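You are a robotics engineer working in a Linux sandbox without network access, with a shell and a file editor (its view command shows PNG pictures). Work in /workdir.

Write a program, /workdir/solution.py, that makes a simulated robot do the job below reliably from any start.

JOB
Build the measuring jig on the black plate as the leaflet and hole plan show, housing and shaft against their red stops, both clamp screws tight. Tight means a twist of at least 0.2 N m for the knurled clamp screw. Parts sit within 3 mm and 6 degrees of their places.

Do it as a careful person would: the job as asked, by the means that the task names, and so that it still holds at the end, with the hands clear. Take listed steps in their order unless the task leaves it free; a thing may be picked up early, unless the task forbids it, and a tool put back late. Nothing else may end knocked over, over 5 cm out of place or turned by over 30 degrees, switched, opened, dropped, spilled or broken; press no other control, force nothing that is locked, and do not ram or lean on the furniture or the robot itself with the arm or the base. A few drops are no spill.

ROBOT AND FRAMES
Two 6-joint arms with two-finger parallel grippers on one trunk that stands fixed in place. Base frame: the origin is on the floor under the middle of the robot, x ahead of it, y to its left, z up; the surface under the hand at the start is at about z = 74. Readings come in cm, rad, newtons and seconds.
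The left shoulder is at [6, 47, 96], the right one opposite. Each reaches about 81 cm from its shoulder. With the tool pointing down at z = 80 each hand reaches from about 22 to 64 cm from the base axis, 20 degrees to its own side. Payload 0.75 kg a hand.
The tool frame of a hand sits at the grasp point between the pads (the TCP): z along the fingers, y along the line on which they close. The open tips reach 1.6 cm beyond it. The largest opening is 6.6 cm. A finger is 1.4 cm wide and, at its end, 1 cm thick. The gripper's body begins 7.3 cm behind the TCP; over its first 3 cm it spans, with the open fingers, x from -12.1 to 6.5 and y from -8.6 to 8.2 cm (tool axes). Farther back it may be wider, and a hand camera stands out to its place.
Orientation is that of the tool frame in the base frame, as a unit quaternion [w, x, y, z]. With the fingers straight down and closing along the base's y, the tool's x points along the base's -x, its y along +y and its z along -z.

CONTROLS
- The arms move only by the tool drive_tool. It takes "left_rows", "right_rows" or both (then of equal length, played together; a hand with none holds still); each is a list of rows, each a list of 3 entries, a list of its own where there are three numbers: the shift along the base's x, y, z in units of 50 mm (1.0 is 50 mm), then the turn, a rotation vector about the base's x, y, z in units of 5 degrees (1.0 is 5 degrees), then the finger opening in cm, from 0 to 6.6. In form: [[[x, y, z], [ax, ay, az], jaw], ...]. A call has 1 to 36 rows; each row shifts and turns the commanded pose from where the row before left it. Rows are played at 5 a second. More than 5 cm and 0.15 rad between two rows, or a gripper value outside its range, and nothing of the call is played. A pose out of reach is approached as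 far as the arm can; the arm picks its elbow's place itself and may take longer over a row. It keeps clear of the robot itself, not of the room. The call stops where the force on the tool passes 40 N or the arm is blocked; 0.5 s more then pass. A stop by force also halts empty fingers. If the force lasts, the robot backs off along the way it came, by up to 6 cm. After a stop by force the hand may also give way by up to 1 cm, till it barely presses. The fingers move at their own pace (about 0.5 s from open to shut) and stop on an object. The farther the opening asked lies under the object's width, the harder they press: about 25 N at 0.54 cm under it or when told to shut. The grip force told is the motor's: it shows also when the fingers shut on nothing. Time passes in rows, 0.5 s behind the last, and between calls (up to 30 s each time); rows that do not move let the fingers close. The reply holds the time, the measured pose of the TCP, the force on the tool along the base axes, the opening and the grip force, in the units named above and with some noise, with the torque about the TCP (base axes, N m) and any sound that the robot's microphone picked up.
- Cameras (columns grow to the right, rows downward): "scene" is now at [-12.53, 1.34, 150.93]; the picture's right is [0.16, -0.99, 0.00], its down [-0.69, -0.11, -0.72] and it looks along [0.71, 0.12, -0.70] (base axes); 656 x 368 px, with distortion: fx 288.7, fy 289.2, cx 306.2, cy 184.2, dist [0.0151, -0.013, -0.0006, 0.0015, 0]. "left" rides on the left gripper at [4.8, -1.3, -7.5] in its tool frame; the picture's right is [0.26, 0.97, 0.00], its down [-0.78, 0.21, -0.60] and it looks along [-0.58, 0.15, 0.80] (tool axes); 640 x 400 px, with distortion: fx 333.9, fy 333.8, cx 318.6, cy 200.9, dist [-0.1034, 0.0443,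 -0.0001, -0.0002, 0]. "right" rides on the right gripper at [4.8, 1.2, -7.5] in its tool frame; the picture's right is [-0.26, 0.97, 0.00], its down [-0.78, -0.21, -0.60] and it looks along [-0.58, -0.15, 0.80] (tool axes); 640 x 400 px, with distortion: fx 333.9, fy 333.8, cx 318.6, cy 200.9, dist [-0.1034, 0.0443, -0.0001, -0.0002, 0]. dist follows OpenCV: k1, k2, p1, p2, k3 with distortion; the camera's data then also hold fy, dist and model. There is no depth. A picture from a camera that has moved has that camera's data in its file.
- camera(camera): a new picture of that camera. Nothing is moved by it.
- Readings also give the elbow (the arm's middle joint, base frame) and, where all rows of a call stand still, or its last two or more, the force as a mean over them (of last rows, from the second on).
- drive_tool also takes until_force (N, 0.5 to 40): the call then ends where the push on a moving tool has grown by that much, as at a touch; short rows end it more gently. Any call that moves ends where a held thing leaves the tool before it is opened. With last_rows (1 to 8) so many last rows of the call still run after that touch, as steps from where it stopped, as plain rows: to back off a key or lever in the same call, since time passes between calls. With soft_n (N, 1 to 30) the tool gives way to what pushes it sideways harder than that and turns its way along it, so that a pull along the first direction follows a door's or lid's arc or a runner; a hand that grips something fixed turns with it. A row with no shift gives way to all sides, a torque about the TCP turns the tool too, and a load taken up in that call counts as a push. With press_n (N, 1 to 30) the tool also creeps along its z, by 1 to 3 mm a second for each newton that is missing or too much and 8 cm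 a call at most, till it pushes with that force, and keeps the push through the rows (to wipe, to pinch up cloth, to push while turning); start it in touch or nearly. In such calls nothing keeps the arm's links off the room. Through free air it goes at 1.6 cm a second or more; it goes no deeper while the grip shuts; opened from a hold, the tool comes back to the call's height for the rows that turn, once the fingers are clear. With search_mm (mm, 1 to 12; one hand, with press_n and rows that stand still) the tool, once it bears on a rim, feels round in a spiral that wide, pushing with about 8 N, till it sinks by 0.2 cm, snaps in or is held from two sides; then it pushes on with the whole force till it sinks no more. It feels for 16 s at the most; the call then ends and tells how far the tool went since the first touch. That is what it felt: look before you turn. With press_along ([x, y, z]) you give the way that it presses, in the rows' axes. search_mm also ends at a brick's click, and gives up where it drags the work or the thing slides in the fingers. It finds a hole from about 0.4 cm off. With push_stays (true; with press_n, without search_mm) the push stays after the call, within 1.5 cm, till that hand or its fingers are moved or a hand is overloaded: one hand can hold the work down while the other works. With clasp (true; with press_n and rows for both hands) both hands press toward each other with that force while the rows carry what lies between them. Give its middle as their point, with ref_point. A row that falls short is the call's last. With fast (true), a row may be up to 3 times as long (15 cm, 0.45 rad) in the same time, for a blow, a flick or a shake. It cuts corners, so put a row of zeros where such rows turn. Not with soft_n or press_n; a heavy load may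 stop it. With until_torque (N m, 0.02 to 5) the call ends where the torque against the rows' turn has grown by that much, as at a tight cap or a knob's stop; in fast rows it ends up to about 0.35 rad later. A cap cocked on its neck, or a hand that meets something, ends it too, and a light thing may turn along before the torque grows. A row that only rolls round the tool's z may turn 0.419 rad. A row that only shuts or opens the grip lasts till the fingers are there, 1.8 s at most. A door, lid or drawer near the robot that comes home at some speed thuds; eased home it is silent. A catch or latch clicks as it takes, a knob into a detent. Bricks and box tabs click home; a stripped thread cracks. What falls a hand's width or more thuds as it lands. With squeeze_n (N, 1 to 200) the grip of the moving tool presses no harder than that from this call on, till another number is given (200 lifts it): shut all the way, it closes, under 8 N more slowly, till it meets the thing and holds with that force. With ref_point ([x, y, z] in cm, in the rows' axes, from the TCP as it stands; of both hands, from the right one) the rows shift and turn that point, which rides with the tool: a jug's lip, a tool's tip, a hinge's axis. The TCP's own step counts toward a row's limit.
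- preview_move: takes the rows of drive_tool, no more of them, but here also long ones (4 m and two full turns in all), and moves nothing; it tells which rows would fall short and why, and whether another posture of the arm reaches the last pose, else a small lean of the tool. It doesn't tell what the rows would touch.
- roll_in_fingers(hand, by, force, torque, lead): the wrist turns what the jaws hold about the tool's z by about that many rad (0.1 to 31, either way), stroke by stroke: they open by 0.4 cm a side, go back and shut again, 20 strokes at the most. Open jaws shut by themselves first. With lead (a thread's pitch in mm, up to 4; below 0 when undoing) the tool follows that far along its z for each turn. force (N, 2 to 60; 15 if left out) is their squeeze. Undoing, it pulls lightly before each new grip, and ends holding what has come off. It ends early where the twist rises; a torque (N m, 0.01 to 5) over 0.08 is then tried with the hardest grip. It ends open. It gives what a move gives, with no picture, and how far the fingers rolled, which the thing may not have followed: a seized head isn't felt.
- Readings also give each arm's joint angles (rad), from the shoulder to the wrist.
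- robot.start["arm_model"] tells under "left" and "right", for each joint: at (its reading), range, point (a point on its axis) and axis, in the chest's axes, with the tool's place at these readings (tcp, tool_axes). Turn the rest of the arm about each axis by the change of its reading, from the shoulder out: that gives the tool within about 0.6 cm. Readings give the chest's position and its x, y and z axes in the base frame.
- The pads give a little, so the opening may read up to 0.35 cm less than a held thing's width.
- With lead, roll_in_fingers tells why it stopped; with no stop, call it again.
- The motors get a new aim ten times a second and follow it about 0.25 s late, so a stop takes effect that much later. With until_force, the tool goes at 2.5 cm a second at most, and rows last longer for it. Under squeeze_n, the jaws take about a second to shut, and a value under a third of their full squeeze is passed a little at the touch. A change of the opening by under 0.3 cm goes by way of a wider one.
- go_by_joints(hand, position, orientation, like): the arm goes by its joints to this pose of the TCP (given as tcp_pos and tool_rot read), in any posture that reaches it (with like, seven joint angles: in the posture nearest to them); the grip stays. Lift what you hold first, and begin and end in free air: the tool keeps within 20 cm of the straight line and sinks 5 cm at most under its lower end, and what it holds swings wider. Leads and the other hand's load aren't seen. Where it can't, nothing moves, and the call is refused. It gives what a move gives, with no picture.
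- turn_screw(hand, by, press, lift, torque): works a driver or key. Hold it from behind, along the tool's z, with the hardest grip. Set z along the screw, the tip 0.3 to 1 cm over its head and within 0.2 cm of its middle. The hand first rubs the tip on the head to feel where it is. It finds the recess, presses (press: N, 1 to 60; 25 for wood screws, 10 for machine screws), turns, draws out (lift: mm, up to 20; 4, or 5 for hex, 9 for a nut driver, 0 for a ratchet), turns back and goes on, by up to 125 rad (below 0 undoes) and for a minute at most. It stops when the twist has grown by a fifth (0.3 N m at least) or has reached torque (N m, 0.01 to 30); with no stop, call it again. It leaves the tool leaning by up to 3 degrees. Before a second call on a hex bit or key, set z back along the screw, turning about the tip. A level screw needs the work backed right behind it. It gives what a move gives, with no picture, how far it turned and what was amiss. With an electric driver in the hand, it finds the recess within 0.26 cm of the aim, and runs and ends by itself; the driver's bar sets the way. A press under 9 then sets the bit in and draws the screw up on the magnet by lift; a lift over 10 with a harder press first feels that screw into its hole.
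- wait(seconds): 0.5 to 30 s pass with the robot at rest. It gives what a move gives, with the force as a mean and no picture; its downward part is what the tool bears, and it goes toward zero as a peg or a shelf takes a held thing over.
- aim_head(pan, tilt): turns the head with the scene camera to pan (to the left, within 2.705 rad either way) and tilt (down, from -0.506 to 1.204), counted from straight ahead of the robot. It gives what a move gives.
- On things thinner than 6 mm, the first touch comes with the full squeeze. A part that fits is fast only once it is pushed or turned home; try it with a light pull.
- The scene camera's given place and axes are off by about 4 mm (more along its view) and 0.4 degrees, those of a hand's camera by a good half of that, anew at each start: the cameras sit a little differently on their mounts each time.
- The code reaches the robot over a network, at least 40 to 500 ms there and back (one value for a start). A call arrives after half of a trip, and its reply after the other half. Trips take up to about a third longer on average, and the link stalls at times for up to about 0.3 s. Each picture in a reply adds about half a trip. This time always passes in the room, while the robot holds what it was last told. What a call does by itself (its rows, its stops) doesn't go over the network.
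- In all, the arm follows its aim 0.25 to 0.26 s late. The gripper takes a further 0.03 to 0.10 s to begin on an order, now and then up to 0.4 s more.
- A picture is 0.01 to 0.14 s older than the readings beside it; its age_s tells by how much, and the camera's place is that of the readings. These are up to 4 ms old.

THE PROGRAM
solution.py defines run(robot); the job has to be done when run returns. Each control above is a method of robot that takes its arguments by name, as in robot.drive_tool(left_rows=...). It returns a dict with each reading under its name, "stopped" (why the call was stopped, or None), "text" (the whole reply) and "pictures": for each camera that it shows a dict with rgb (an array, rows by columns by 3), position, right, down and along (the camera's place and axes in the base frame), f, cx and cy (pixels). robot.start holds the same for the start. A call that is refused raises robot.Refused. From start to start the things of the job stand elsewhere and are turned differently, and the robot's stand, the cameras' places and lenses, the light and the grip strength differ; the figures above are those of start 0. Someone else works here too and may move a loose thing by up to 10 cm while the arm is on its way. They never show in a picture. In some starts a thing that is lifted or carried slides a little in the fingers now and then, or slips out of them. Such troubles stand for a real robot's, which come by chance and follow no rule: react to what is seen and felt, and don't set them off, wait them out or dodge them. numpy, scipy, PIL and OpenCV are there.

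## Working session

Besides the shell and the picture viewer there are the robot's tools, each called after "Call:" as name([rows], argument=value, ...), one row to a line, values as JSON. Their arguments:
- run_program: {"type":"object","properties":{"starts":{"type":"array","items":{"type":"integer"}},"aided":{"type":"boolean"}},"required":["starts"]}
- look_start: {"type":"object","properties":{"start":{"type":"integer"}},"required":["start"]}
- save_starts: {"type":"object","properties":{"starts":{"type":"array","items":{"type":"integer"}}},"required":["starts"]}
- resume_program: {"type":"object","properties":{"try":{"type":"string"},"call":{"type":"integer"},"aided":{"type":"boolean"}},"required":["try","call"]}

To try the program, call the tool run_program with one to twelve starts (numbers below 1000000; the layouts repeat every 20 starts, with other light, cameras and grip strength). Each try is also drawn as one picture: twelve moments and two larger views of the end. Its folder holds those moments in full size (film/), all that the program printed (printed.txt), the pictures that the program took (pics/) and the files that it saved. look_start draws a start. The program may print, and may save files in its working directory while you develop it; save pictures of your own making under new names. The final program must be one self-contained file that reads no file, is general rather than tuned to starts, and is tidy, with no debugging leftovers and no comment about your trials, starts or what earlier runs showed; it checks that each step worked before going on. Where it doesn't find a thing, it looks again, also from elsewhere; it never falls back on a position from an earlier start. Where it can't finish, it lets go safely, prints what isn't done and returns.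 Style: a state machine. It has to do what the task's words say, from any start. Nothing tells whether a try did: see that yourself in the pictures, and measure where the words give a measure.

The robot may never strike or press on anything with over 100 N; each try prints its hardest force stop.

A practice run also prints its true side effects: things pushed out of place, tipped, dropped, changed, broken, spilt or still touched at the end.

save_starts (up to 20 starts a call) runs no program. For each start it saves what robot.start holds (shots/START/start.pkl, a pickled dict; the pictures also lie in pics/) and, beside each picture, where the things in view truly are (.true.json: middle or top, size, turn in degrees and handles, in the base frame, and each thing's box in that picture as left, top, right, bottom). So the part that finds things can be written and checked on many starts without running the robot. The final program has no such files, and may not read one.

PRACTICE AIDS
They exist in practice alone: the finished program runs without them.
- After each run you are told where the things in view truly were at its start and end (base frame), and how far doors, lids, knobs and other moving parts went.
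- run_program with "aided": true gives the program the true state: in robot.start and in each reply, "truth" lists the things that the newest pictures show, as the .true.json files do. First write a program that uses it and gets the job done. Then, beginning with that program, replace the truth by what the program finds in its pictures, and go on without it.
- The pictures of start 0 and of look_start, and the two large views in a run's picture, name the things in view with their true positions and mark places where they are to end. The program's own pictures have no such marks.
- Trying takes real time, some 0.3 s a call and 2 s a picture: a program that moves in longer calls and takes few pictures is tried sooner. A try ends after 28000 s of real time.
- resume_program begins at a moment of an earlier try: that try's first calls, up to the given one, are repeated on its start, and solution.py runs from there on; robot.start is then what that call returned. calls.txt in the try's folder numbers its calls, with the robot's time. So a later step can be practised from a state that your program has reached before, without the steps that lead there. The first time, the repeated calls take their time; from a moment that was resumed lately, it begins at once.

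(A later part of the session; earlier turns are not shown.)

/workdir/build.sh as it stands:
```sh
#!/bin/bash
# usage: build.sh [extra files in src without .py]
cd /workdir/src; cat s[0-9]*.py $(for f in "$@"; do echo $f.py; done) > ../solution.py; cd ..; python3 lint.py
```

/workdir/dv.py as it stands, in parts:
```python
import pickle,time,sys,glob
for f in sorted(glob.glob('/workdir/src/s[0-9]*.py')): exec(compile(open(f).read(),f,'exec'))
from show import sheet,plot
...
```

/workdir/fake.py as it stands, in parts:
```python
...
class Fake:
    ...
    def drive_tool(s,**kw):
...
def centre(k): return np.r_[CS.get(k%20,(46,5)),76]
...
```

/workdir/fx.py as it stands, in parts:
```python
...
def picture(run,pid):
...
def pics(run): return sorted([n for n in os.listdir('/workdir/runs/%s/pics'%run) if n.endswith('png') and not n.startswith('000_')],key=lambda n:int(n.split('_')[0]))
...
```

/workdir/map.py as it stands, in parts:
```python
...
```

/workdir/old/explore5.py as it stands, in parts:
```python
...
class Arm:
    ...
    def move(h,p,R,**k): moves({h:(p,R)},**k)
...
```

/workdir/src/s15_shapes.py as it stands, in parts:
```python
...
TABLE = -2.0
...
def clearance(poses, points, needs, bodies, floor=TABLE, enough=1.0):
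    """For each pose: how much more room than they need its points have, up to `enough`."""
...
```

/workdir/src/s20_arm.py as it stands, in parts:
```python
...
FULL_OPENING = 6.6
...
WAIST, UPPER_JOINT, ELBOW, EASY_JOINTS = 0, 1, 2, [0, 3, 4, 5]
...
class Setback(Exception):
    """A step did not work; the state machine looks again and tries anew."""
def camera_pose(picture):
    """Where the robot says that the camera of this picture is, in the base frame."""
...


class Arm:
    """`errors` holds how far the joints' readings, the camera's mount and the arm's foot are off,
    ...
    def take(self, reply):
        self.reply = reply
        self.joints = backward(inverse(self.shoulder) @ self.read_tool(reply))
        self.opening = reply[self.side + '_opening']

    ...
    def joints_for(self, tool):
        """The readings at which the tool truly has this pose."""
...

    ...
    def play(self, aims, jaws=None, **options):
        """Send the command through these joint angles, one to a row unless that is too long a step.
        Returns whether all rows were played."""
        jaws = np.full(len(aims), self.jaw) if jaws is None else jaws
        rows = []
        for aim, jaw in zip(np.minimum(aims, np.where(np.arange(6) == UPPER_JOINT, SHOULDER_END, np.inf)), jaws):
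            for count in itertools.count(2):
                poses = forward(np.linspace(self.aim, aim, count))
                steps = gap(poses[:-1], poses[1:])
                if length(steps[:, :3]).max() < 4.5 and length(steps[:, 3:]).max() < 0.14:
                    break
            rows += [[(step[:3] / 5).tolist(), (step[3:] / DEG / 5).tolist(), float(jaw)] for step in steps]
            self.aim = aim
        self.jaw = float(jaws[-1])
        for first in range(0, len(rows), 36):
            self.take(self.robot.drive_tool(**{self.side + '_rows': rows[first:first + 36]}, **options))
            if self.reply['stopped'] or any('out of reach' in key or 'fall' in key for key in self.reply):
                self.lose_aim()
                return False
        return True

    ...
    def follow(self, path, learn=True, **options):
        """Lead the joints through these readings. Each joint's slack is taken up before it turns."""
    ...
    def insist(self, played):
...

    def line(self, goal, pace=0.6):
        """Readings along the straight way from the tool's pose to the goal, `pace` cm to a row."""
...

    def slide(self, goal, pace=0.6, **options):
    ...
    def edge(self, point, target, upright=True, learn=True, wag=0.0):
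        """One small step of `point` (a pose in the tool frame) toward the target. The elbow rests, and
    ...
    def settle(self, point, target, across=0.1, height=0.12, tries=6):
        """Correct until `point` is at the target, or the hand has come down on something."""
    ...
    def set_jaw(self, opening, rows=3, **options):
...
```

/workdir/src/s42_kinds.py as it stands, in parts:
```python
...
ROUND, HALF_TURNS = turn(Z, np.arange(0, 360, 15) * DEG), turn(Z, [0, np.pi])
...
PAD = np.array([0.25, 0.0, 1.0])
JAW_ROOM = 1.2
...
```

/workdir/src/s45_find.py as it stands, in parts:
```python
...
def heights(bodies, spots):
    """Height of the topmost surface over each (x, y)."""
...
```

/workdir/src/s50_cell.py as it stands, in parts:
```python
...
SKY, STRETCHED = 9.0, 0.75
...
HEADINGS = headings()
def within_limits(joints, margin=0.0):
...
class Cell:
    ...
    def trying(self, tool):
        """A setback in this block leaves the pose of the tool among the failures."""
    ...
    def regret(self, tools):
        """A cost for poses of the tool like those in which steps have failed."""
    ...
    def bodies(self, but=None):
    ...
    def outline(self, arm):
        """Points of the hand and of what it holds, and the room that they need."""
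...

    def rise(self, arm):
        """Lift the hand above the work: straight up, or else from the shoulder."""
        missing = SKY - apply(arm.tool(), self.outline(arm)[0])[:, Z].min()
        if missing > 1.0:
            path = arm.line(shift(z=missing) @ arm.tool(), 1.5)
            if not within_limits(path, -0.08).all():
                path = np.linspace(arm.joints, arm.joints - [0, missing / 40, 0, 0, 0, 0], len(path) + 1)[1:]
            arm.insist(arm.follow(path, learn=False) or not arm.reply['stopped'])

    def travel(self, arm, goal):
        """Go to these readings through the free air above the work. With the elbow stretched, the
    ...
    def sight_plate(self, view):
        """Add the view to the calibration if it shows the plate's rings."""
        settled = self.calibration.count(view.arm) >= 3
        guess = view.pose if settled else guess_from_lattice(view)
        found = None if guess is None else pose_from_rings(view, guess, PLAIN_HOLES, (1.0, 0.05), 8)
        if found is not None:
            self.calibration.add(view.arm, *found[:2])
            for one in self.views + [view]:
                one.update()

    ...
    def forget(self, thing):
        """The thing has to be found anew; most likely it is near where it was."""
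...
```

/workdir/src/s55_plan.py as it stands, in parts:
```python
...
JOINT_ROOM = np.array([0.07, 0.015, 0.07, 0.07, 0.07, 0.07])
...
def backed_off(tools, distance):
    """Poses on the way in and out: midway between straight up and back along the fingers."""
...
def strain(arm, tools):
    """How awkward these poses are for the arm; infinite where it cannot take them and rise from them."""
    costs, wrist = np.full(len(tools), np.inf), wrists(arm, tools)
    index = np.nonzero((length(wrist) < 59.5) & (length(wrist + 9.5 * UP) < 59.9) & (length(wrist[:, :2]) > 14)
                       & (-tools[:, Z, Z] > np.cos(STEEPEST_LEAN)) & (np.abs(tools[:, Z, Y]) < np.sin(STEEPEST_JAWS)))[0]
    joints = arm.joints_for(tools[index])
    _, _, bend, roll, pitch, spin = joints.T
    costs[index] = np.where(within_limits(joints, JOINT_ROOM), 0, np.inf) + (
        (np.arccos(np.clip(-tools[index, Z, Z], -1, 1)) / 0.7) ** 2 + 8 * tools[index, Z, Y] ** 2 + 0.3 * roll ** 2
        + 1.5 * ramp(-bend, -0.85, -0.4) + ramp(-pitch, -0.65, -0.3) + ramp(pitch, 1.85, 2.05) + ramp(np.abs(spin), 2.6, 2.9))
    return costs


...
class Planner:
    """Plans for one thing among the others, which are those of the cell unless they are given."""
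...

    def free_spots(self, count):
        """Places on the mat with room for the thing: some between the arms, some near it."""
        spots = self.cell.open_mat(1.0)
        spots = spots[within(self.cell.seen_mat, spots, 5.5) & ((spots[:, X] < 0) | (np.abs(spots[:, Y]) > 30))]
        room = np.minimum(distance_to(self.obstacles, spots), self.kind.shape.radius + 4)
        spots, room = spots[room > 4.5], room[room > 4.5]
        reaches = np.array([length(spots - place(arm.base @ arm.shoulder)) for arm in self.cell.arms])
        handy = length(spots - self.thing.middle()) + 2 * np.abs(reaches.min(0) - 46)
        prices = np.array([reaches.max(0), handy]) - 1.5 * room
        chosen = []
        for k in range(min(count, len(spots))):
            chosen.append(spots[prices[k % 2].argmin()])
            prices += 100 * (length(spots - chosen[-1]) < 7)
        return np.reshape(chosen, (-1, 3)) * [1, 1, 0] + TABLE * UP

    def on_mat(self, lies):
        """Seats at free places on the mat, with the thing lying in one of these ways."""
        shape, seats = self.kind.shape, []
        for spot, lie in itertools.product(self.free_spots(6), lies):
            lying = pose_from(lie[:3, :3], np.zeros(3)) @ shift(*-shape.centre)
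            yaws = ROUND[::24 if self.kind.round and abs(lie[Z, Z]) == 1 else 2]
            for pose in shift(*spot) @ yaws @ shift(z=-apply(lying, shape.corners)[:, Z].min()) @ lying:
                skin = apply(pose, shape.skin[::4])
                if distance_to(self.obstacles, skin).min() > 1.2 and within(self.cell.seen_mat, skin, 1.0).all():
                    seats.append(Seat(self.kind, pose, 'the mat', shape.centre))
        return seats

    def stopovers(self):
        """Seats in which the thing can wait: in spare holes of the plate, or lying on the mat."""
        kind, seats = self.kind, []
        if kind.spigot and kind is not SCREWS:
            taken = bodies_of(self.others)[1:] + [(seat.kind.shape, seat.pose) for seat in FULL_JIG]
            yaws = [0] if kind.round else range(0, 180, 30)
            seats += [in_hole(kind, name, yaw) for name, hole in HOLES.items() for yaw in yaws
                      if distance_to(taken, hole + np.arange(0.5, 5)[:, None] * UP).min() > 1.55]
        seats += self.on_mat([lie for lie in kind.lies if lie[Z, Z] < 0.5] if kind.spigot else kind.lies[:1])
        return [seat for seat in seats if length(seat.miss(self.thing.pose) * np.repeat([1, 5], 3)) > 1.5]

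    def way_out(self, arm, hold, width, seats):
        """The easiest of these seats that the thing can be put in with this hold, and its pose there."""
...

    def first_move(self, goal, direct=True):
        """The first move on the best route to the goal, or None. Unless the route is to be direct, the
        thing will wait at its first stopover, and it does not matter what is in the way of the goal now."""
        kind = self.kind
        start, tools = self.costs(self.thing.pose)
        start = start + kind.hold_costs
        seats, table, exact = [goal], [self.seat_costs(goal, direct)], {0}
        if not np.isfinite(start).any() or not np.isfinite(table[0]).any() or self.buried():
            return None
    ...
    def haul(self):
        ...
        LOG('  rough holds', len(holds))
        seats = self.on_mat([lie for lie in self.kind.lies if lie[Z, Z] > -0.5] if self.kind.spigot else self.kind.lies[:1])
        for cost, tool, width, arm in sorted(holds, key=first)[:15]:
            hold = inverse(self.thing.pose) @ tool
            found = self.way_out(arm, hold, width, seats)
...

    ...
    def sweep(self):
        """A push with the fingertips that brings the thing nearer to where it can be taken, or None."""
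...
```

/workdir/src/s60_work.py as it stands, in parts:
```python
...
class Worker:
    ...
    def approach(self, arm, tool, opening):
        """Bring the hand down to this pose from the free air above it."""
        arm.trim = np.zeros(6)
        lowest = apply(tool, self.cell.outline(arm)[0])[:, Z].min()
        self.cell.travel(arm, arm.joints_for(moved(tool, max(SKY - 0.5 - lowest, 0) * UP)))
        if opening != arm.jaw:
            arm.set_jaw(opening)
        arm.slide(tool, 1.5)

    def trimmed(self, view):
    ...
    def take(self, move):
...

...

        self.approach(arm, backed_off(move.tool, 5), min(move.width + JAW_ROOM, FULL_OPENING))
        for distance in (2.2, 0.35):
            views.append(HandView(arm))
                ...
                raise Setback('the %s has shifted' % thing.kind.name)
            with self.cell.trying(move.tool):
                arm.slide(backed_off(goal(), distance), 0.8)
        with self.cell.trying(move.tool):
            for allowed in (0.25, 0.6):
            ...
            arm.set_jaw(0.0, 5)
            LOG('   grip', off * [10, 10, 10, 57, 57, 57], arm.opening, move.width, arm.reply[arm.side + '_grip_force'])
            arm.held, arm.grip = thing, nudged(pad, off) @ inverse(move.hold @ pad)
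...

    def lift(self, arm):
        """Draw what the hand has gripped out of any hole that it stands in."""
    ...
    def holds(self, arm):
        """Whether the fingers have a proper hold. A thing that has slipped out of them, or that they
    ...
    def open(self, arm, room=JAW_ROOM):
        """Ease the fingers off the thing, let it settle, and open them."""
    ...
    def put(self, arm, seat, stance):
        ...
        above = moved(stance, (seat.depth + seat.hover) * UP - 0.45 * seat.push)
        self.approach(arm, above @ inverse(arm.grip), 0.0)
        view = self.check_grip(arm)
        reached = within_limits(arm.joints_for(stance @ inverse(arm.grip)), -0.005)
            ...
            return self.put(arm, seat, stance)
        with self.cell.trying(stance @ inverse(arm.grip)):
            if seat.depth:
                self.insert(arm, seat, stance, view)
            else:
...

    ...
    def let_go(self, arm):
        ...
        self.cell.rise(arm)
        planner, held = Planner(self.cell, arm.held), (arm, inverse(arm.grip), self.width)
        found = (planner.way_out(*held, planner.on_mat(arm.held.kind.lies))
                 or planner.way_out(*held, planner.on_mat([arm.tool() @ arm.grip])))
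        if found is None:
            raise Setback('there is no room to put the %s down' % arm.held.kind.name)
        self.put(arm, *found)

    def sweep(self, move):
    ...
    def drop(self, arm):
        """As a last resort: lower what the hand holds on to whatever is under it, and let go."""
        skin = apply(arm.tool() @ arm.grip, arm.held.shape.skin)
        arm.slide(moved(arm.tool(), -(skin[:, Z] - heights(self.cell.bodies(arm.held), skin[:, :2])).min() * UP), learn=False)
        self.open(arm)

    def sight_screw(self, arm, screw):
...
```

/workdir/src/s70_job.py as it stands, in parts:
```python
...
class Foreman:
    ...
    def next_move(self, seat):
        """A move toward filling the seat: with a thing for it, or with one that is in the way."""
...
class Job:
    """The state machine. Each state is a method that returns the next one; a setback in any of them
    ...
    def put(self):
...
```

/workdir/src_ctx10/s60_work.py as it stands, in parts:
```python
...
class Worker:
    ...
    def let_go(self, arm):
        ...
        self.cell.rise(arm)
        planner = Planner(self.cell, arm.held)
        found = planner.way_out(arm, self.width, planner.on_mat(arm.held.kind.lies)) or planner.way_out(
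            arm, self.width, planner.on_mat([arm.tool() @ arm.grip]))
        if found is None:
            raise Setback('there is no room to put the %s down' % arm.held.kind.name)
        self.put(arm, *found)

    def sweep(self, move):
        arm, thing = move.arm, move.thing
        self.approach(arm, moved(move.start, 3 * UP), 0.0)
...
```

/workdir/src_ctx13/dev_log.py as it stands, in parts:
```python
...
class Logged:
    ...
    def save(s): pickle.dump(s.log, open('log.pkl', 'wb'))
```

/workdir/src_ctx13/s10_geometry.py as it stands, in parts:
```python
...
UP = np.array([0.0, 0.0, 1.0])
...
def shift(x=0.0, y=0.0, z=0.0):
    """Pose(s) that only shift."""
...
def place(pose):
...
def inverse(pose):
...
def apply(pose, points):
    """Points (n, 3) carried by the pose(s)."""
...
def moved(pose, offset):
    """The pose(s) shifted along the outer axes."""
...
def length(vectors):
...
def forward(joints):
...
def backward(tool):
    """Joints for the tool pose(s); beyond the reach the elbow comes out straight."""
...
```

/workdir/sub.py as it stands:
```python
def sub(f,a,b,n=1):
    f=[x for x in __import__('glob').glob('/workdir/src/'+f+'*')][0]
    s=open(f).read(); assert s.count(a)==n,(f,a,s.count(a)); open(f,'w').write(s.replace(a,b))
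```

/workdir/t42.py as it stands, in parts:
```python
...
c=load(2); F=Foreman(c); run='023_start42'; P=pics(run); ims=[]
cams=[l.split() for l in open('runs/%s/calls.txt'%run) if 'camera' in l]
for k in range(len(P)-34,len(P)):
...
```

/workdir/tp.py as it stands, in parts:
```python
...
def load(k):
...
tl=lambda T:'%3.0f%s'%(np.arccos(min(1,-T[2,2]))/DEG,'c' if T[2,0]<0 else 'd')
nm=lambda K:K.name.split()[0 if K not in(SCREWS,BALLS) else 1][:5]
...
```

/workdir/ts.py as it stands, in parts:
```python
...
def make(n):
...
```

View /workdir/v.png

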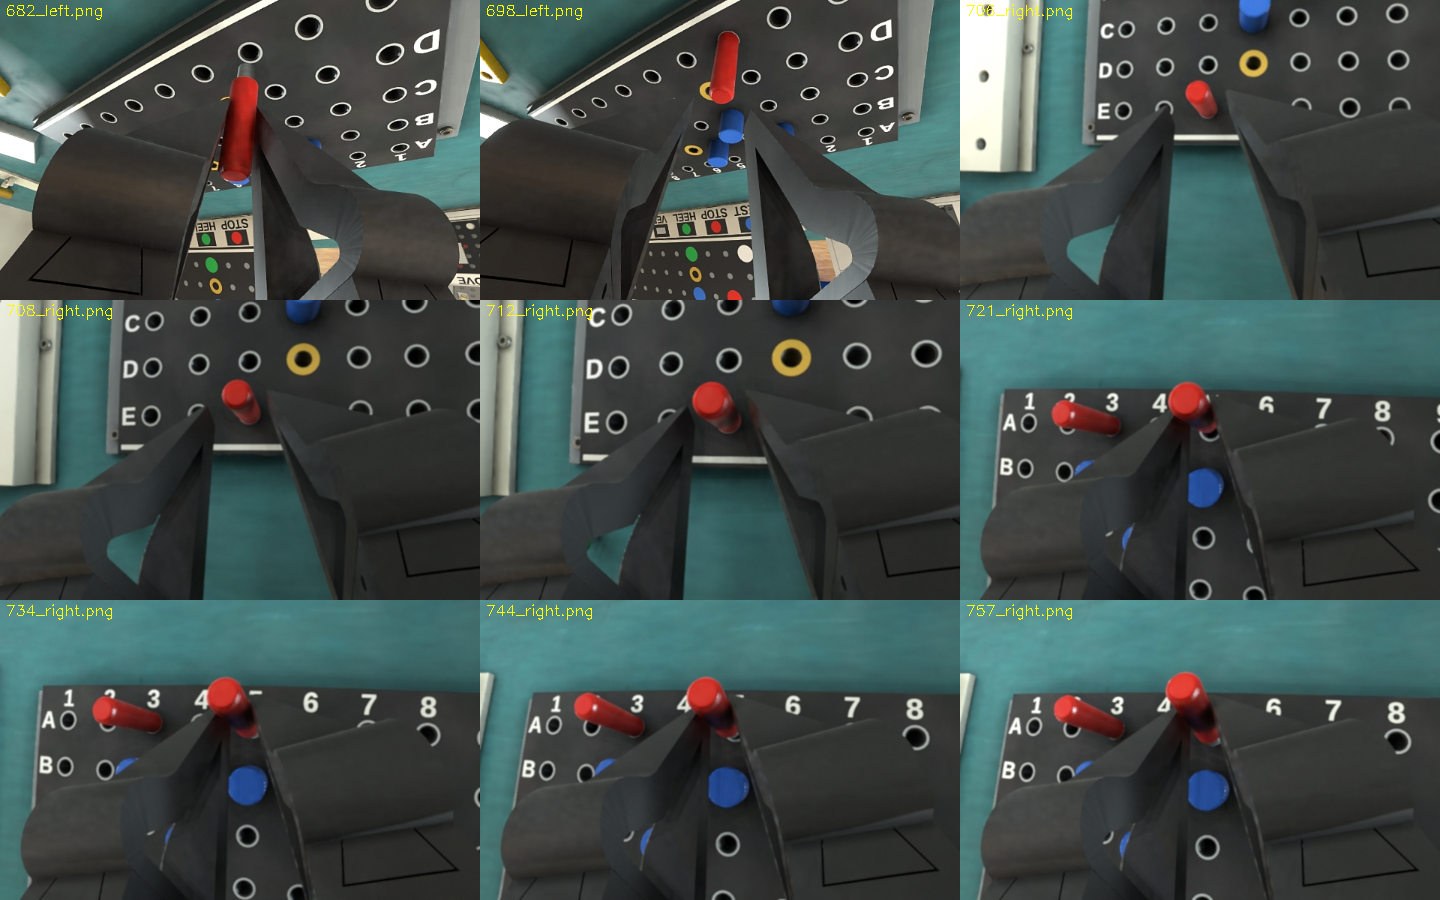

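```bash
cd /workdir && export OPENBLAS_NUM_THREADS=1 && cat > tq.py <<'EOF'
# list of pictures of an unlogged run: python3 tq.py RUN FROM TO [sheet from to]
from tp import *
run=sys.argv[1]; S=int(run.split('start')[1]); c=load(S%20); P=pics(run); ims=[]
cams=[l.split() for l in open('runs/%s/calls.txt'%run) if 'camera' in l]
a0,a1=int(sys.argv[2]),int(sys.argv[3]); out=[]
for k in range(a0,min(a1,len(P))):
    p=picture(run,k+1); side=P[k][:-4].split('_')[1]
    if side!='scene':
        a=[a for a in c.arms if a.side==side][0]; T=camera_pose(p)@inverse(a.mount); out.append('%d/%s%s(%.0f,%.0f,%.0f)%s'%(k,cams[k][0],side[0],*(place(T)-centre(S)),tl(T).strip()))
print(' '.join(out))
if len(sys.argv)>4:
    for k in eval(sys.argv[4]):
        im=cv2.resize(picture(run,k+1)['rgb'],(400,250)); cv2.putText(im,str(k),(5,15),0,.5,(255,255,0)); ims.append(im)
    save(ims,4)
EOF
python3 tq.py 023_start41 20 400
```

```text
20/95r(-16,-39,15)20d 21/99r(-17,-27,14)2c 22/115l(11,19,14)23d 23/119l(1,-4,15)44d 24/124l(12,-1,6)33c 25/126l(12,-2,3)33c 26/129l(13,-2,1)33c 27/137l(1,45,2)31c 28/147l(2,46,5)30c 29/164l(15,21,12)21c 30/168l(-1,8,16)21d 31/182l(6,15,13)42d 32/186l(2,-5,16)23d 33/191l(-14,11,6)0c 34/193l(-14,12,4)1c 35/196l(-14,12,1)1c 36/204l(3,6,4)1d 37/223l(3,6,7)1d 38/228l(13,22,6)9c 39/230l(14,22,4)11c 40/237l(14,22,1)11c 41/245l(3,-0,4)12c 42/260l(3,0,7)12c 43/265l(14,15,6)12c 44/267l(14,15,4)12c 45/270l(15,15,1)12c 46/278l(-0,3,5)12c 47/291l(-0,3,7)12c 48/297l(-7,29,8)10d 49/299l(-8,30,5)10d 50/302l(-8,30,3)11d 51/310l(5,6,5)13d 52/331l(5,6,7)14d 53/337l(4,35,8)21d 54/339l(4,35,5)22d 55/342l(3,35,3)22d 56/351l(5,-0,5)24d 57/368l(5,-0,7)25d 58/374l(-0,23,8)38d 59/376l(-1,24,5)38d 60/379l(-2,24,2)39d 61/388l(5,-12,5)41d 62/404l(3,-11,7)41d 63/410l(9,30,8)1d 64/412l(9,30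,5)1c 65/416l(9,30,3)1c 66/425l(-0,9,5)1d 67/440l(0,9,7)2c 68/446l(-11,46,7)20c 69/448l(-11,46,4)22c 70/452l(-11,45,2)22c 71/460l(3,-6,5)24c 72/481l(2,-5,6)24c 73/487l(-17,19,7)1d 74/489l(-17,18,4)1c 75/492l(-17,18,2)1c 76/500l(-6,3,5)1c 77/517l(-6,3,7)2c 78/523l(-12,35,6)33d 79/525l(-12,35,3)33d 80/528l(-13,35,1)33d 81/536l(-6,11,4)34d 82/552l(-7,9,6)34d 83/560r(-14,6,7)24d 84/562r(-13,7,5)25d 85/570r(-13,7,2)25d 86/577r(-13,7,2)25d 87/593r(14,-16,16)44d 88/598r(-3,-23,13)40d 89/603r(14,-16,13)44d 90/607r(-4,-7,12)22c 92/614l(-14,20,11)1c 93/620r(-15,-30,11)2d 94/624r(-12,-3,12)23d 95/628r(-5,-7,12)24c 96/632r(-2,-4,12)40d 97/638l(1,15,12)40d 98/643l(3,42,5)45c 99/645l(2,43,3)44c 100/649l(2,44,1)45c 101/658l(-5,-10,4)46d 102/676l(-6,-10,6)47d 103/684r(-3,-10,8)11d 104/686r(-3,-10,5)13d 105/694r(-3,-10,3)13d 106/704r(2,-12,5)11d 107/711r(2,-12,4)11d 108/732r(2,-12,7)10d 109/740l(-14,14,5)44c 110/742l(-13,15,2)45c 111/745l(-14,16,-0)45c 112/755l(-5,-12,5)45d 113/777l(-7,-13,7)50d 114/785r(-7,-39,5)11d 115/787r(-7,-39,2)11d 116/790r(-8,-39,0)11d 117/797r(-1,-12,7)11d 118/799r(-0,-12,5)11d 119/807r(-0,-12,4)11d 120/809r(0,-12,4)12d 121/811r(-0,-12,4)12d 122/815r(-1,-12,9)12d 123/823l(-12,-21,6)39c 124/825l(-12,-22,4)40c 125/829l(-12,-23,1)40c 126/842l(-14,-12,2)39c 127/847l(-14,-12,2)32c 128/857l(-14,-11,5)32c 129/862l(7,-0,12)41d 130/867l(-4,6,12)43d 131/873r(-6,-12,12)21c 132/880l(-14,-11,6)22d 133/882l(-14,-12,4)22d 134/887l(-14,-12,1)22d 135/898l(2,5,8)21d 136/900l(3,5,6)24d 137/905l(3,5,5)25d 138/907l(3,5,5)24d 139/909l(3,5,5)25d 140/911l(3,5,5)25d 141/913l(3,5,5)25d 142/915l(3,5,5)25d 143/919l(4,6,10)25d 144/923l(5,1,12)41d 145/928l(-1,6,12)24d 146/932l(-4,-8,13)43d 147/937l(-14,1,5)21d 148/939l(-14,1,2)21d 149/942l(-14,2,-0)21d 150/949l(3,-4,7)22d 151/963l(3,-4,9)23d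 152/968l(3,6,11)1d 153/972l(4,-3,13)24d 154/976l(-6,0,12)42d 155/981l(11,8,5)22c 156/983l(11,7,2)22c 157/988l(11,7,0)23c 158/1000l(-6,3,7)20c 159/1013l(-5,3,10)21c 160/1019l(3,-4,13)23d 161/1024l(0,6,12)23d 162/1028l(-4,7,13)42d 163/1035r(-0,-31,5)24c 164/1037r(1,-31,2)23c 165/1041r(1,-31,0)23c 166/1052r(4,-5,12)58d 167/1066r(4,-7,11)57d 168/1071r(-2,-10,11)2c 169/1075r(-7,-7,12)2c 170/1081l(3,6,11)2d 171/1086l(2,-3,9)24c 172/1114l(3,-3,7)22c 173/1142l(3,-3,7)22c 174/1164l(3,-3,7)22c 175/1193l(3,-3,7)22c 176/1217l(3,-3,7)22c 177/1222l(2,-3,9)24c 178/1235l(3,-2,7)23c 179/1255l(3,-3,7)23c 180/1280l(3,-3,7)23c 181/1302l(3,-3,7)23c 182/1321l(3,-3,7)23c 183/1344l(3,-3,7)23c 184/1349l(6,-2,12)41d 185/1354l(2,9,12)23c 186/1358l(-3,-8,13)23d 187/1365r(2,-27,5)25c 188/1367r(3,-27,3)26c 189/1370r(3,-26,1)26c 190/1380r(-4,2,12)54d 191/1392r(-4,2,11)55d 192/1406r(-4,2,11)59d 193/1416r(-4,2,11)60d 194/1429r(-4,1,11)65d 195/1446r(-6,1,10)71d 196/1451r(-7,-12,12)21c 197/1455r(-4,3,13)22d 198/1461l(2,6,11)2d 199/1466l(-2,5,12)37c 200/1468l(-2,4,9)38c 201/1472l(-3,3,7)38c 202/1482l(-13,12,1)41d 203/1493l(-13,11,4)40d 204/1499l(-5,3,10)2c 205/1501l(-5,3,7)1c 206/1504l(-5,3,5)1c 207/1512l(-5,3,7)1c 208/1523l(-5,3,10)1c 209/1528l(6,2,13)23d 210/1532l(-0,7,12)23d 211/1536l(-2,-7,13)43d 212/1541l(-13,10,5)41d 213/1543l(-13,11,2)41d 214/1546l(-13,12,-0)40d 215/1557l(-3,3,12)38c 216/1570l(-2,5,11)37c 217/1574l(-1,-5,13)21d 218/1578l(-2,5,12)23d 219/1584r(1,-13,12)23c 220/1591l(-3,3,9)1c 221/1617l(-3,3,7)2d 222/1640l(-3,3,7)2d 223/1662l(-3,3,7)2d 224/1674l(-3,3,9)2d 225/1685l(-3,3,7)2d 226/1708l(-3,3,7)2d 227/1730l(-3,3,7)1d 228/1750l(-3,3,7)1d 229/1772l(-3,3,7)2d 230/1793l(-1,6,12)24d 231/1797l(4,-2,13)23d 232/1801l(-3,-8,13)43d
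```

```bash
cd /workdir && export OPENBLAS_NUM_THREADS=1 && python3 tq.py 023_start41 0 0 "[84,85,86,87,125,126,127,128,190,191,192,193,194,195,196,197,199,200,201,202]"; sed -n '578,590p;828,848p;1445,1484p' runs/023_start41/calls.txt | awk '{printf "%s %s %s; ", $1,$2,substr($4,1,2)}'
```

```text
578 940.2 dr; 579 941.3 dr; 580 942.4 dr; 581 944.9 dr; 582 945.7 go; 583 953.6 dr; 584 955.1 dr; 585 957.4 dr; 586 958.9 dr; 587 960.6 dr; 588 962.5 dr; 589 963.4 go; 590 971.3 dr; 828 1369.2 dr; 829 1369.4 ca; 830 1371.4 dr; 831 1372.7 dr; 832 1373.8 dr; 833 1374.9 dr; 834 1376.0 dr; 835 1377.9 dr; 836 1379.6 dr; 837 1382.3 dr; 838 1383.5 dr; 839 1384.4 go; 840 1386.9 dr; 841 1389.2 dr; 842 1389.4 ca; 843 1392.1 dr; 844 1393.0 go; 845 1394.7 dr; 846 1397.2 dr; 847 1397.3 ca; 848 1398.5 dr; 1445 2383.7 dr; 1446 2383.8 ca; 1447 2386.1 dr; 1448 2387.0 go; 1449 2391.5 dr; 1450 2393.2 dr; 1451 2393.4 ca; 1452 2394.4 go; 1453 2400.3 dr; 1454 2401.2 dr; 1455 2401.3 ca; 1456 2402.3 go; 1457 2407.2 dr; 1458 2408.2 go; 1459 2413.1 dr; 1460 2413.9 dr; 1461 2414.1 ca; 1462 2416.9 go; 1463 2419.4 dr; 1464 2420.9 dr; 1465 2422.0 dr; 1466 2422.2 ca; 1467 2424.3 dr; 1468 2424.5 ca; 1469 2426.6 dr; 1470 2427.7 dr; 1471 2428.8 dr; 1472 2429.0 ca; 1473 2431.1 dr; 1474 2432.2 dr; 1475 2433.3 dr; 1476 2434.4 dr; 1477 2435.5 dr; 1478 2437.2 dr; 1479 2438.1 go; 1480 2443.2 dr; 1481 2445.7 dr; 1482 2445.8 ca; 1483 2447.1 dr; 1484 2448.2 dr; 
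```

View /workdir/v.png

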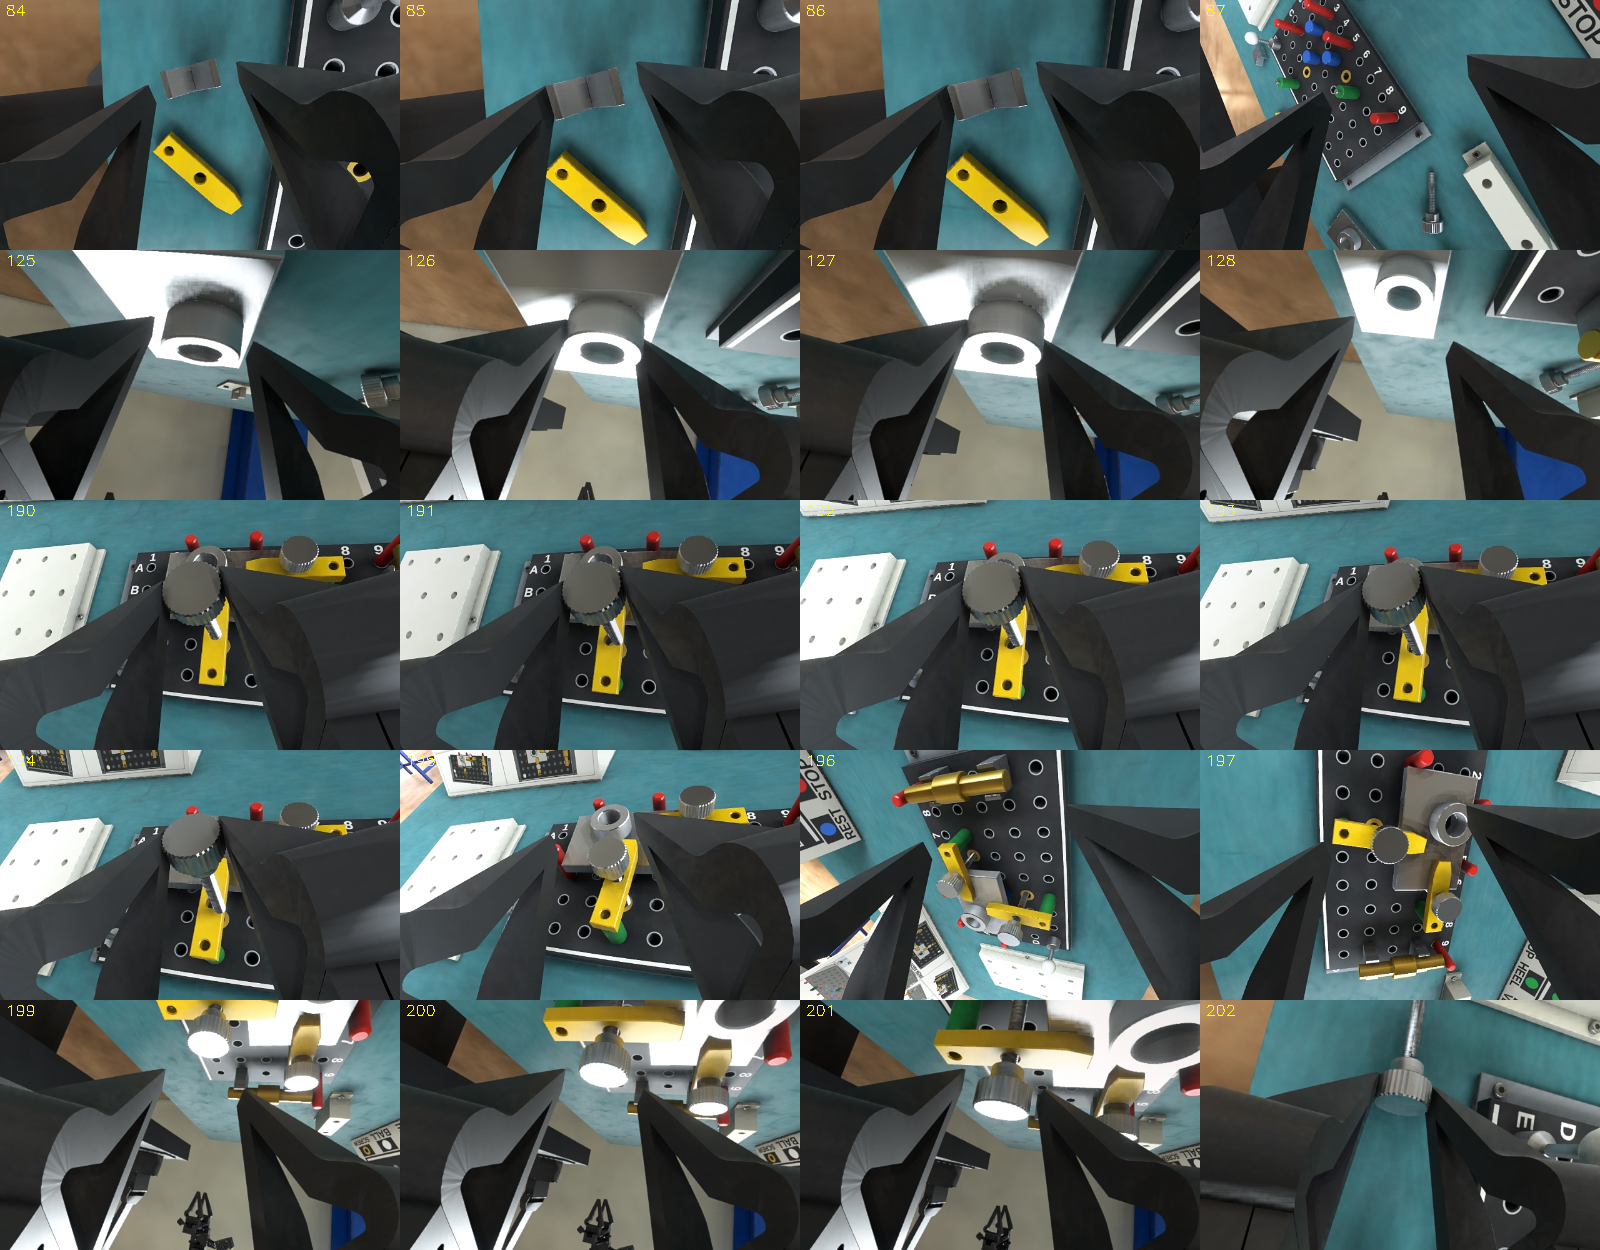

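```bash
cd /workdir && export OPENBLAS_NUM_THREADS=1 && cp -r src src_v1 && cat > /tmp/ed.py <<'EOF'
from sub import sub
sub('s50','''    def rise(self, arm):
        """Lift the hand above the work: straight up, or else from the shoulder."""
        missing = SKY - apply(arm.tool(), self.outline(arm)[0])[:, Z].min()
        if missing > 1.0:
            path = arm.line(shift(z=missing) @ arm.tool(), 1.5)
            if not within_limits(path, -0.08).all():
                path = np.linspace(arm.joints, arm.joints - [0, missing / 40, 0, 0, 0, 0], len(path) + 1)[1:]
            arm.insist(arm.follow(path, learn=False) or not arm.reply['stopped'])
''','''    def lowest(self, arm, tool):
        """Height of the lowest point of the hand and of what it holds."""
        return apply(tool, self.outline(arm)[0])[..., Z].min(-1)

    def way_up(self, arm, tool, height):
        """Readings from this pose till the hand is that high: straight up, or else from the shoulder."""
        missing = max(height - self.lowest(arm, tool), 0)
        lifts = np.linspace(0, missing, int(missing / 1.5) + 2)[1:]
        path = arm.joints_for(shift(z=lifts) @ tool)
        if within_limits(path, -0.05).all():
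            return path
        return arm.joints_for(tool) - np.outer(lifts / 40, np.arange(6) == UPPER_JOINT)

    def rise(self, arm):
        """Lift the hand above the work."""
        if self.lowest(arm, arm.tool()) < SKY - 1:
            arm.insist(arm.follow(self.way_up(arm, arm.tool(), SKY), learn=False) or not arm.reply['stopped'])
''')
sub('s60','''        lowest = apply(tool, self.cell.outline(arm)[0])[:, Z].min()
        self.cell.travel(arm, arm.joints_for(moved(tool, max(SKY - 0.5 - lowest, 0) * UP)))
        if opening != arm.jaw:
            arm.set_jaw(opening)
        arm.slide(tool, 1.5)
''','''        self.cell.travel(arm, self.cell.way_up(arm, tool, SKY - 0.5)[-1])
        if opening != arm.jaw:
            arm.set_jaw(opening)
        arm.slide(tool, 1.5)
''')
sub('s60','''        self.approach(arm, backed_off(move.tool, 5), min(move.width + JAW_ROOM, FULL_OPENING))
''','''        with self.cell.trying(move.tool):
            self.approach(arm, backed_off(move.tool, 5), min(move.width + JAW_ROOM, FULL_OPENING))
''')
sub('s60','''        self.approach(arm, above @ inverse(arm.grip), 0.0)
''','''        with self.cell.trying(stance @ inverse(arm.grip)):
            self.approach(arm, above @ inverse(arm.grip), 0.0)
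''')
sub('s60','''        planner, held = Planner(self.cell, arm.held), (arm, inverse(arm.grip), self.width)
        found = (planner.way_out(*held, planner.on_mat(arm.held.kind.lies))
                 or planner.way_out(*held, planner.on_mat([arm.tool() @ arm.grip])))
        if found is None:
            raise Setback('there is no room to put the %s down' % arm.held.kind.name)
        self.put(arm, *found)
''','''        planner = Planner(self.cell, arm.held)
        found = planner.way_out(arm, inverse(arm.grip), self.width, planner.on_mat(arm.held.kind.lies, [arm]))
        if found:
            return self.put(arm, *found)
        tool = planner.dump(arm)
        with self.cell.trying(tool):
            self.approach(arm, moved(tool, 1.5 * UP), 0.0)
        self.drop(arm)
''')
sub('s60','''        """As a last resort: lower what the hand holds on to whatever is under it, and let go."""
        skin = apply(arm.tool() @ arm.grip, arm.held.shape.skin)
        arm.slide(moved(arm.tool(), -(skin[:, Z] - heights(self.cell.bodies(arm.held), skin[:, :2])).min() * UP), learn=False)
        self.open(arm)
''','''        """Lower the hand and what it holds on to whatever is under them, and let go."""
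        thing, points = arm.held, apply(arm.tool(), self.cell.outline(arm)[0])
        room = (points[:, Z] - heights(self.cell.bodies(thing), points[:, :2])).min()
        arm.slide(moved(arm.tool(), (0.1 - room) * UP), learn=False)
        thing.pose = arm.tool() @ arm.grip
        self.cell.forget(thing)
        self.open(arm)
        arm.slide(backed_off(arm.tool(), 4.5), 0.8)
''')
sub('s55','''    """How awkward these poses are for the arm; infinite where it cannot take them and rise from them."""''',
'''    """How awkward these poses are for the arm; infinite where it cannot take them, back off and rise from them."""''')
sub('s55','''    joints = arm.joints_for(tools[index])
    _, _, bend, roll, pitch, spin = joints.T
    costs[index] = np.where(within_limits(joints, JOINT_ROOM), 0, np.inf) + (
''','''    joints, backed = arm.joints_for(np.array([tools[index], backed_off(tools[index], 5)]))
    _, _, bend, roll, pitch, spin = joints.T
    usable = within_limits(joints, JOINT_ROOM) & within_limits(backed) & (np.abs(backed - joints).max(1) < 1)
    costs[index] = np.where(usable, 0, np.inf) + (
''')
sub('s55','''    def free_spots(self, count):
        """Places on the mat with room for the thing: some between the arms, some near it."""''','''    def free_spots(self, count, arms):
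        """Places on the mat with room for the thing: some that are near all these arms, some near it."""''')
sub('s55','''place(arm.base @ arm.shoulder)) for arm in self.cell.arms])
        handy''','''place(arm.base @ arm.shoulder)) for arm in arms])
        handy''')
sub('s55','''np.array([reaches.max(0), handy])''','''np.array([np.abs(reaches.max(0) - 40), handy])''')
sub('s55','''    def on_mat(self, lies):''','''    def on_mat(self, lies, arms):''')
sub('s55','''self.free_spots(6), lies)''','''self.free_spots(6, arms), lies)''')
sub('s55','''        seats += self.on_mat([lie for lie in kind.lies if lie[Z, Z] < 0.5] if kind.spigot else kind.lies[:1])
''','''        lies = [lie for lie in kind.lies if lie[Z, Z] < 0.5] if kind.spigot else kind.lies[:1]
        seats += self.on_mat(lies, self.cell.arms)
''')
sub('s55','''        seats = self.on_mat([lie for lie in self.kind.lies if lie[Z, Z] > -0.5] if self.kind.spigot else self.kind.lies[:1])
''','''        lies = [lie for lie in self.kind.lies if lie[Z, Z] > -0.5] if self.kind.spigot else self.kind.lies[:1]
        seats = self.on_mat(lies, self.cell.arms)
''')
sub('s55','''    def first_move(self, goal, direct=True):''','''    def dump(self, arm):
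        """For a held thing that cannot be set down properly: the pose of the tool, low over a free place on
        the mat, from which it has least far to sink and to tip."""
        turns = (ROUND[::2, None] @ HEADINGS).reshape(-1, 4, 4) @ shift(*-PAD)
        turns = moved(turns, (0.3 - self.cell.lowest(arm, turns))[:, None] * UP)
        poses, ups = turns @ arm.grip, np.vstack([(lie @ self.kind.twins)[:, Z, :3] for lie in self.kind.lies])
        falls = apply(poses, self.kind.shape.corners)[..., Z].min(1) + 2 * length(poses[:, None, Z, :3] - ups).min(1)
        tools = (shift(*self.free_spots(6, [arm]).T)[:, None] @ turns).reshape(-1, 4, 4)
        costs = strain(arm, tools) + self.cell.regret(tools) + 4 * np.resize(falls, len(tools))
        tools = tools[np.argsort(costs)[:min(np.isfinite(costs).sum(), 300)]]
        tools = tools[clearance(tools, *self.cell.outline(arm), self.obstacles, -np.inf) > 0.5]
        if not len(tools):
            raise Setback('there is no room to put the %s down' % self.kind.name)
        return tools[0]

    def first_move(self, goal, direct=True):''')
EOF
python3 /tmp/ed.py && ./build.sh xh xs && (timeout 280 python3 -u tp.py 3,7 > /tmp/tp_after.txt 2>&1); cat /tmp/tp_after.txt
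```

```text
UNDEFINED EXP in run
== 3 [41  0]
 early SWEEP strap [19.8 -3.5 -1.6] r  35c [1.7 2. ] inf; early SWEEP strap [20.1 -2.4 -1.6] r  40c [-1.   2.4] inf; early SWEEP strap [19.  -0.8 -1.6] l  40c [ 2.  -1.7] inf; early SWEEP strap [20.6 -2.  -1.6] r  45c [-1.9  3.6] inf; early HAUL [18.4  0.5 -1.6] w1.8 strap> mat l 7.6 32c 32c; rest>C4 l 4.3 45c 45d; stop>A9 l 4.1 40d 39d; vee>E6 l 5.8 11c 11c; vee>D9 l 3.6 34c 34c; strap>D4 r 5.7  6c  0c; screw>B6 r 5.7 28c 56d; screw> mat r 10.0  2d  2d; screw>D4 r 4.5 25c 56d;
  moves 25 cpu 38
== 7 [46  5]
 rest>C4 l 5.8 34d 56c; ball>E1 l 3.5 34c 34c; vee>E8 l 7.3 23d 23d; vee> mat l 12.4 11c 11c; vee>D9 r 5.3 45c 45d; housi>ests r 4.1 40c 40c; strap> mat r 12.1 34c 34c; NO ROUTE clamp screw D4 []
  moves 21 cpu 17
```

```bash
cd /workdir && export OPENBLAS_NUM_THREADS=1 && sed -i "s#glob.glob('/workdir/src/s\[0-9\]\*.py')#glob.glob('/workdir/'+__import__('os').environ.get('SRC','src')+'/s[0-9]*.py')#" dv.py && head -3 dv.py && cat > tx.py <<'EOF'
# stress with execution on an ideal robot that has joint limits: python3 tx.py SEED N [dump]
import sys,os
argv=sys.argv[:]; sys.argv=[argv[0],argv[1],'0']
from ts import *
import dv
G=dv.__dict__; G['fit']=lambda shape,pose,views,*a,**k:(pose,.9,10.); G['MARK']=lambda *a:None; G['LOG']=lambda *a,**k:None
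G['pose_from_rings']=lambda *a:None
Arm.press=lambda s,p,t,w=0,e=0:(s.edge(p,t),0.)[1]
Arm.seek=lambda s,p,m,*a:(s.settle(p,m),s.slide(moved(m,-.5*UP)@inverse(p)),True)[2]
LO=np.array([-3.05,-1.22,0.03,-3.05,-2.2,-3.05]); HI=np.array([3.05,1.82,2.9,3.05,2.2,3.05])
only=eval(argv[3]) if len(argv)>3 and argv[3]!='dump' else None
bad=0
for n in only or range(int(argv[2])):
    s=make(n)
    if not s: continue
    k,c,F,th,seat=s; fk=c.robot; job=Job(fk); job.cell=job.foreman.cell=job.worker.cell=c; c.failures=[]; notes=[]
    for a in c.arms: fk.cmd[a.side]=a.shoulder@forward(a.aim)
    def drive(**kw):
        for a in c.arms:
            for row in kw.get(a.side+'_rows',[]):
                j0=backward(inverse(a.shoulder)@fk.cmd[a.side]); out=Fake.drive_tool(fk,**{a.side+'_rows':[row]}); j=backward(inverse(a.shoulder)@fk.cmd[a.side])
                if (j<LO).any() or (j>HI).any() or np.abs(j-j0).max()>1.5: notes.append('limit %s'%j.round(2)); out['out of reach']=1; break
        for a in c.arms:
            if out[a.side+'_opening']==0: out[a.side+'_opening']=job.worker.width-.14
            out[a.side+'_grip_force']=0
        return out
    fk.drive_tool=drive; t=time.process_time(); res='FAIL'
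    for _ in range(14):
        m=F.next_move(seat)
        if m is None: res='NOWAY'; break
        try:
            if isinstance(m,Sweep): job.worker.sweep(m); m.thing.pose=m.after; c.things.append(m.thing); m.thing.rescues+=1; continue
            job.worker.take(m); job.worker.lift(m.arm)
            if 'dump' in argv:
                c.rise(m.arm); pl=Planner(c,m.thing); T=pl.dump(m.arm); P=T@m.arm.grip
                print(n,nm(th.kind),m.arm.side,place(T).round(0),tl(T),'fall %.2f'%(apply(P,th.shape.corners)[:,2].min()-TABLE),'up',P[2,:3].round(2),bool(pl.way_out(m.arm,m.hold,m.width,pl.on_mat(th.kind.lies,[m.arm]))))
                job.worker.approach(m.arm,moved(T,1.5*UP),0.); job.worker.drop(m.arm); res='OK'; break
            job.worker.put(m.arm,m.seat,m.stance)
        except Setback as e:
            notes.append('%s %s %s'%(e,m.arm.side,tl(m.tool)))
            if m.arm.held: m.arm.held=None; m.arm.load=0
            if len(notes)>5: break
        if m.thing.seat and m.thing is th: res='OK'; break
    if notes or res!='OK': print(n,'L%d'%k,nm(th.kind),res,notes[:4],'%.0f'%(time.process_time()-t)); bad+=1
print('bad',bad)
EOF
(SRC=src_v1 timeout 560 python3 -u tx.py 5 120 > /tmp/tx_old.txt 2>&1 &); timeout 560 python3 -u tx.py 5 120 > /tmp/tx_new.txt 2>&1; sleep 5; cut -c1-330 /tmp/tx_old.txt; echo; cut -c1-330 /tmp/tx_new.txt
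```

```text
import pickle,time,sys,glob
for f in sorted(glob.glob('/workdir/'+__import__('os').environ.get('SRC','src')+'/s[0-9]*.py')): exec(compile(open(f).read(),f,'exec'))
from show import sheet,plot
12 L11 strap NOWAY [] 1
119 L16 heel NOWAY [] 3
bad 2

12 L11 strap NOWAY [] 1
119 L16 heel NOWAY [] 3
bad 2
```

```bash
cd /workdir && diff -rq src src_v1; cat /tmp/tx_old.txt | cut -c1-200; echo; cat /tmp/tx_new.txt | cut -c1-200; pgrep -af python | head
```

```text
Files src/s50_cell.py and src_v1/s50_cell.py differ
Files src/s55_plan.py and src_v1/s55_plan.py differ
Files src/s60_work.py and src_v1/s60_work.py differ
12 L11 strap NOWAY [] 1
119 L16 heel NOWAY [] 3
bad 2

12 L11 strap NOWAY [] 1
119 L16 heel NOWAY [] 3
bad 2
```

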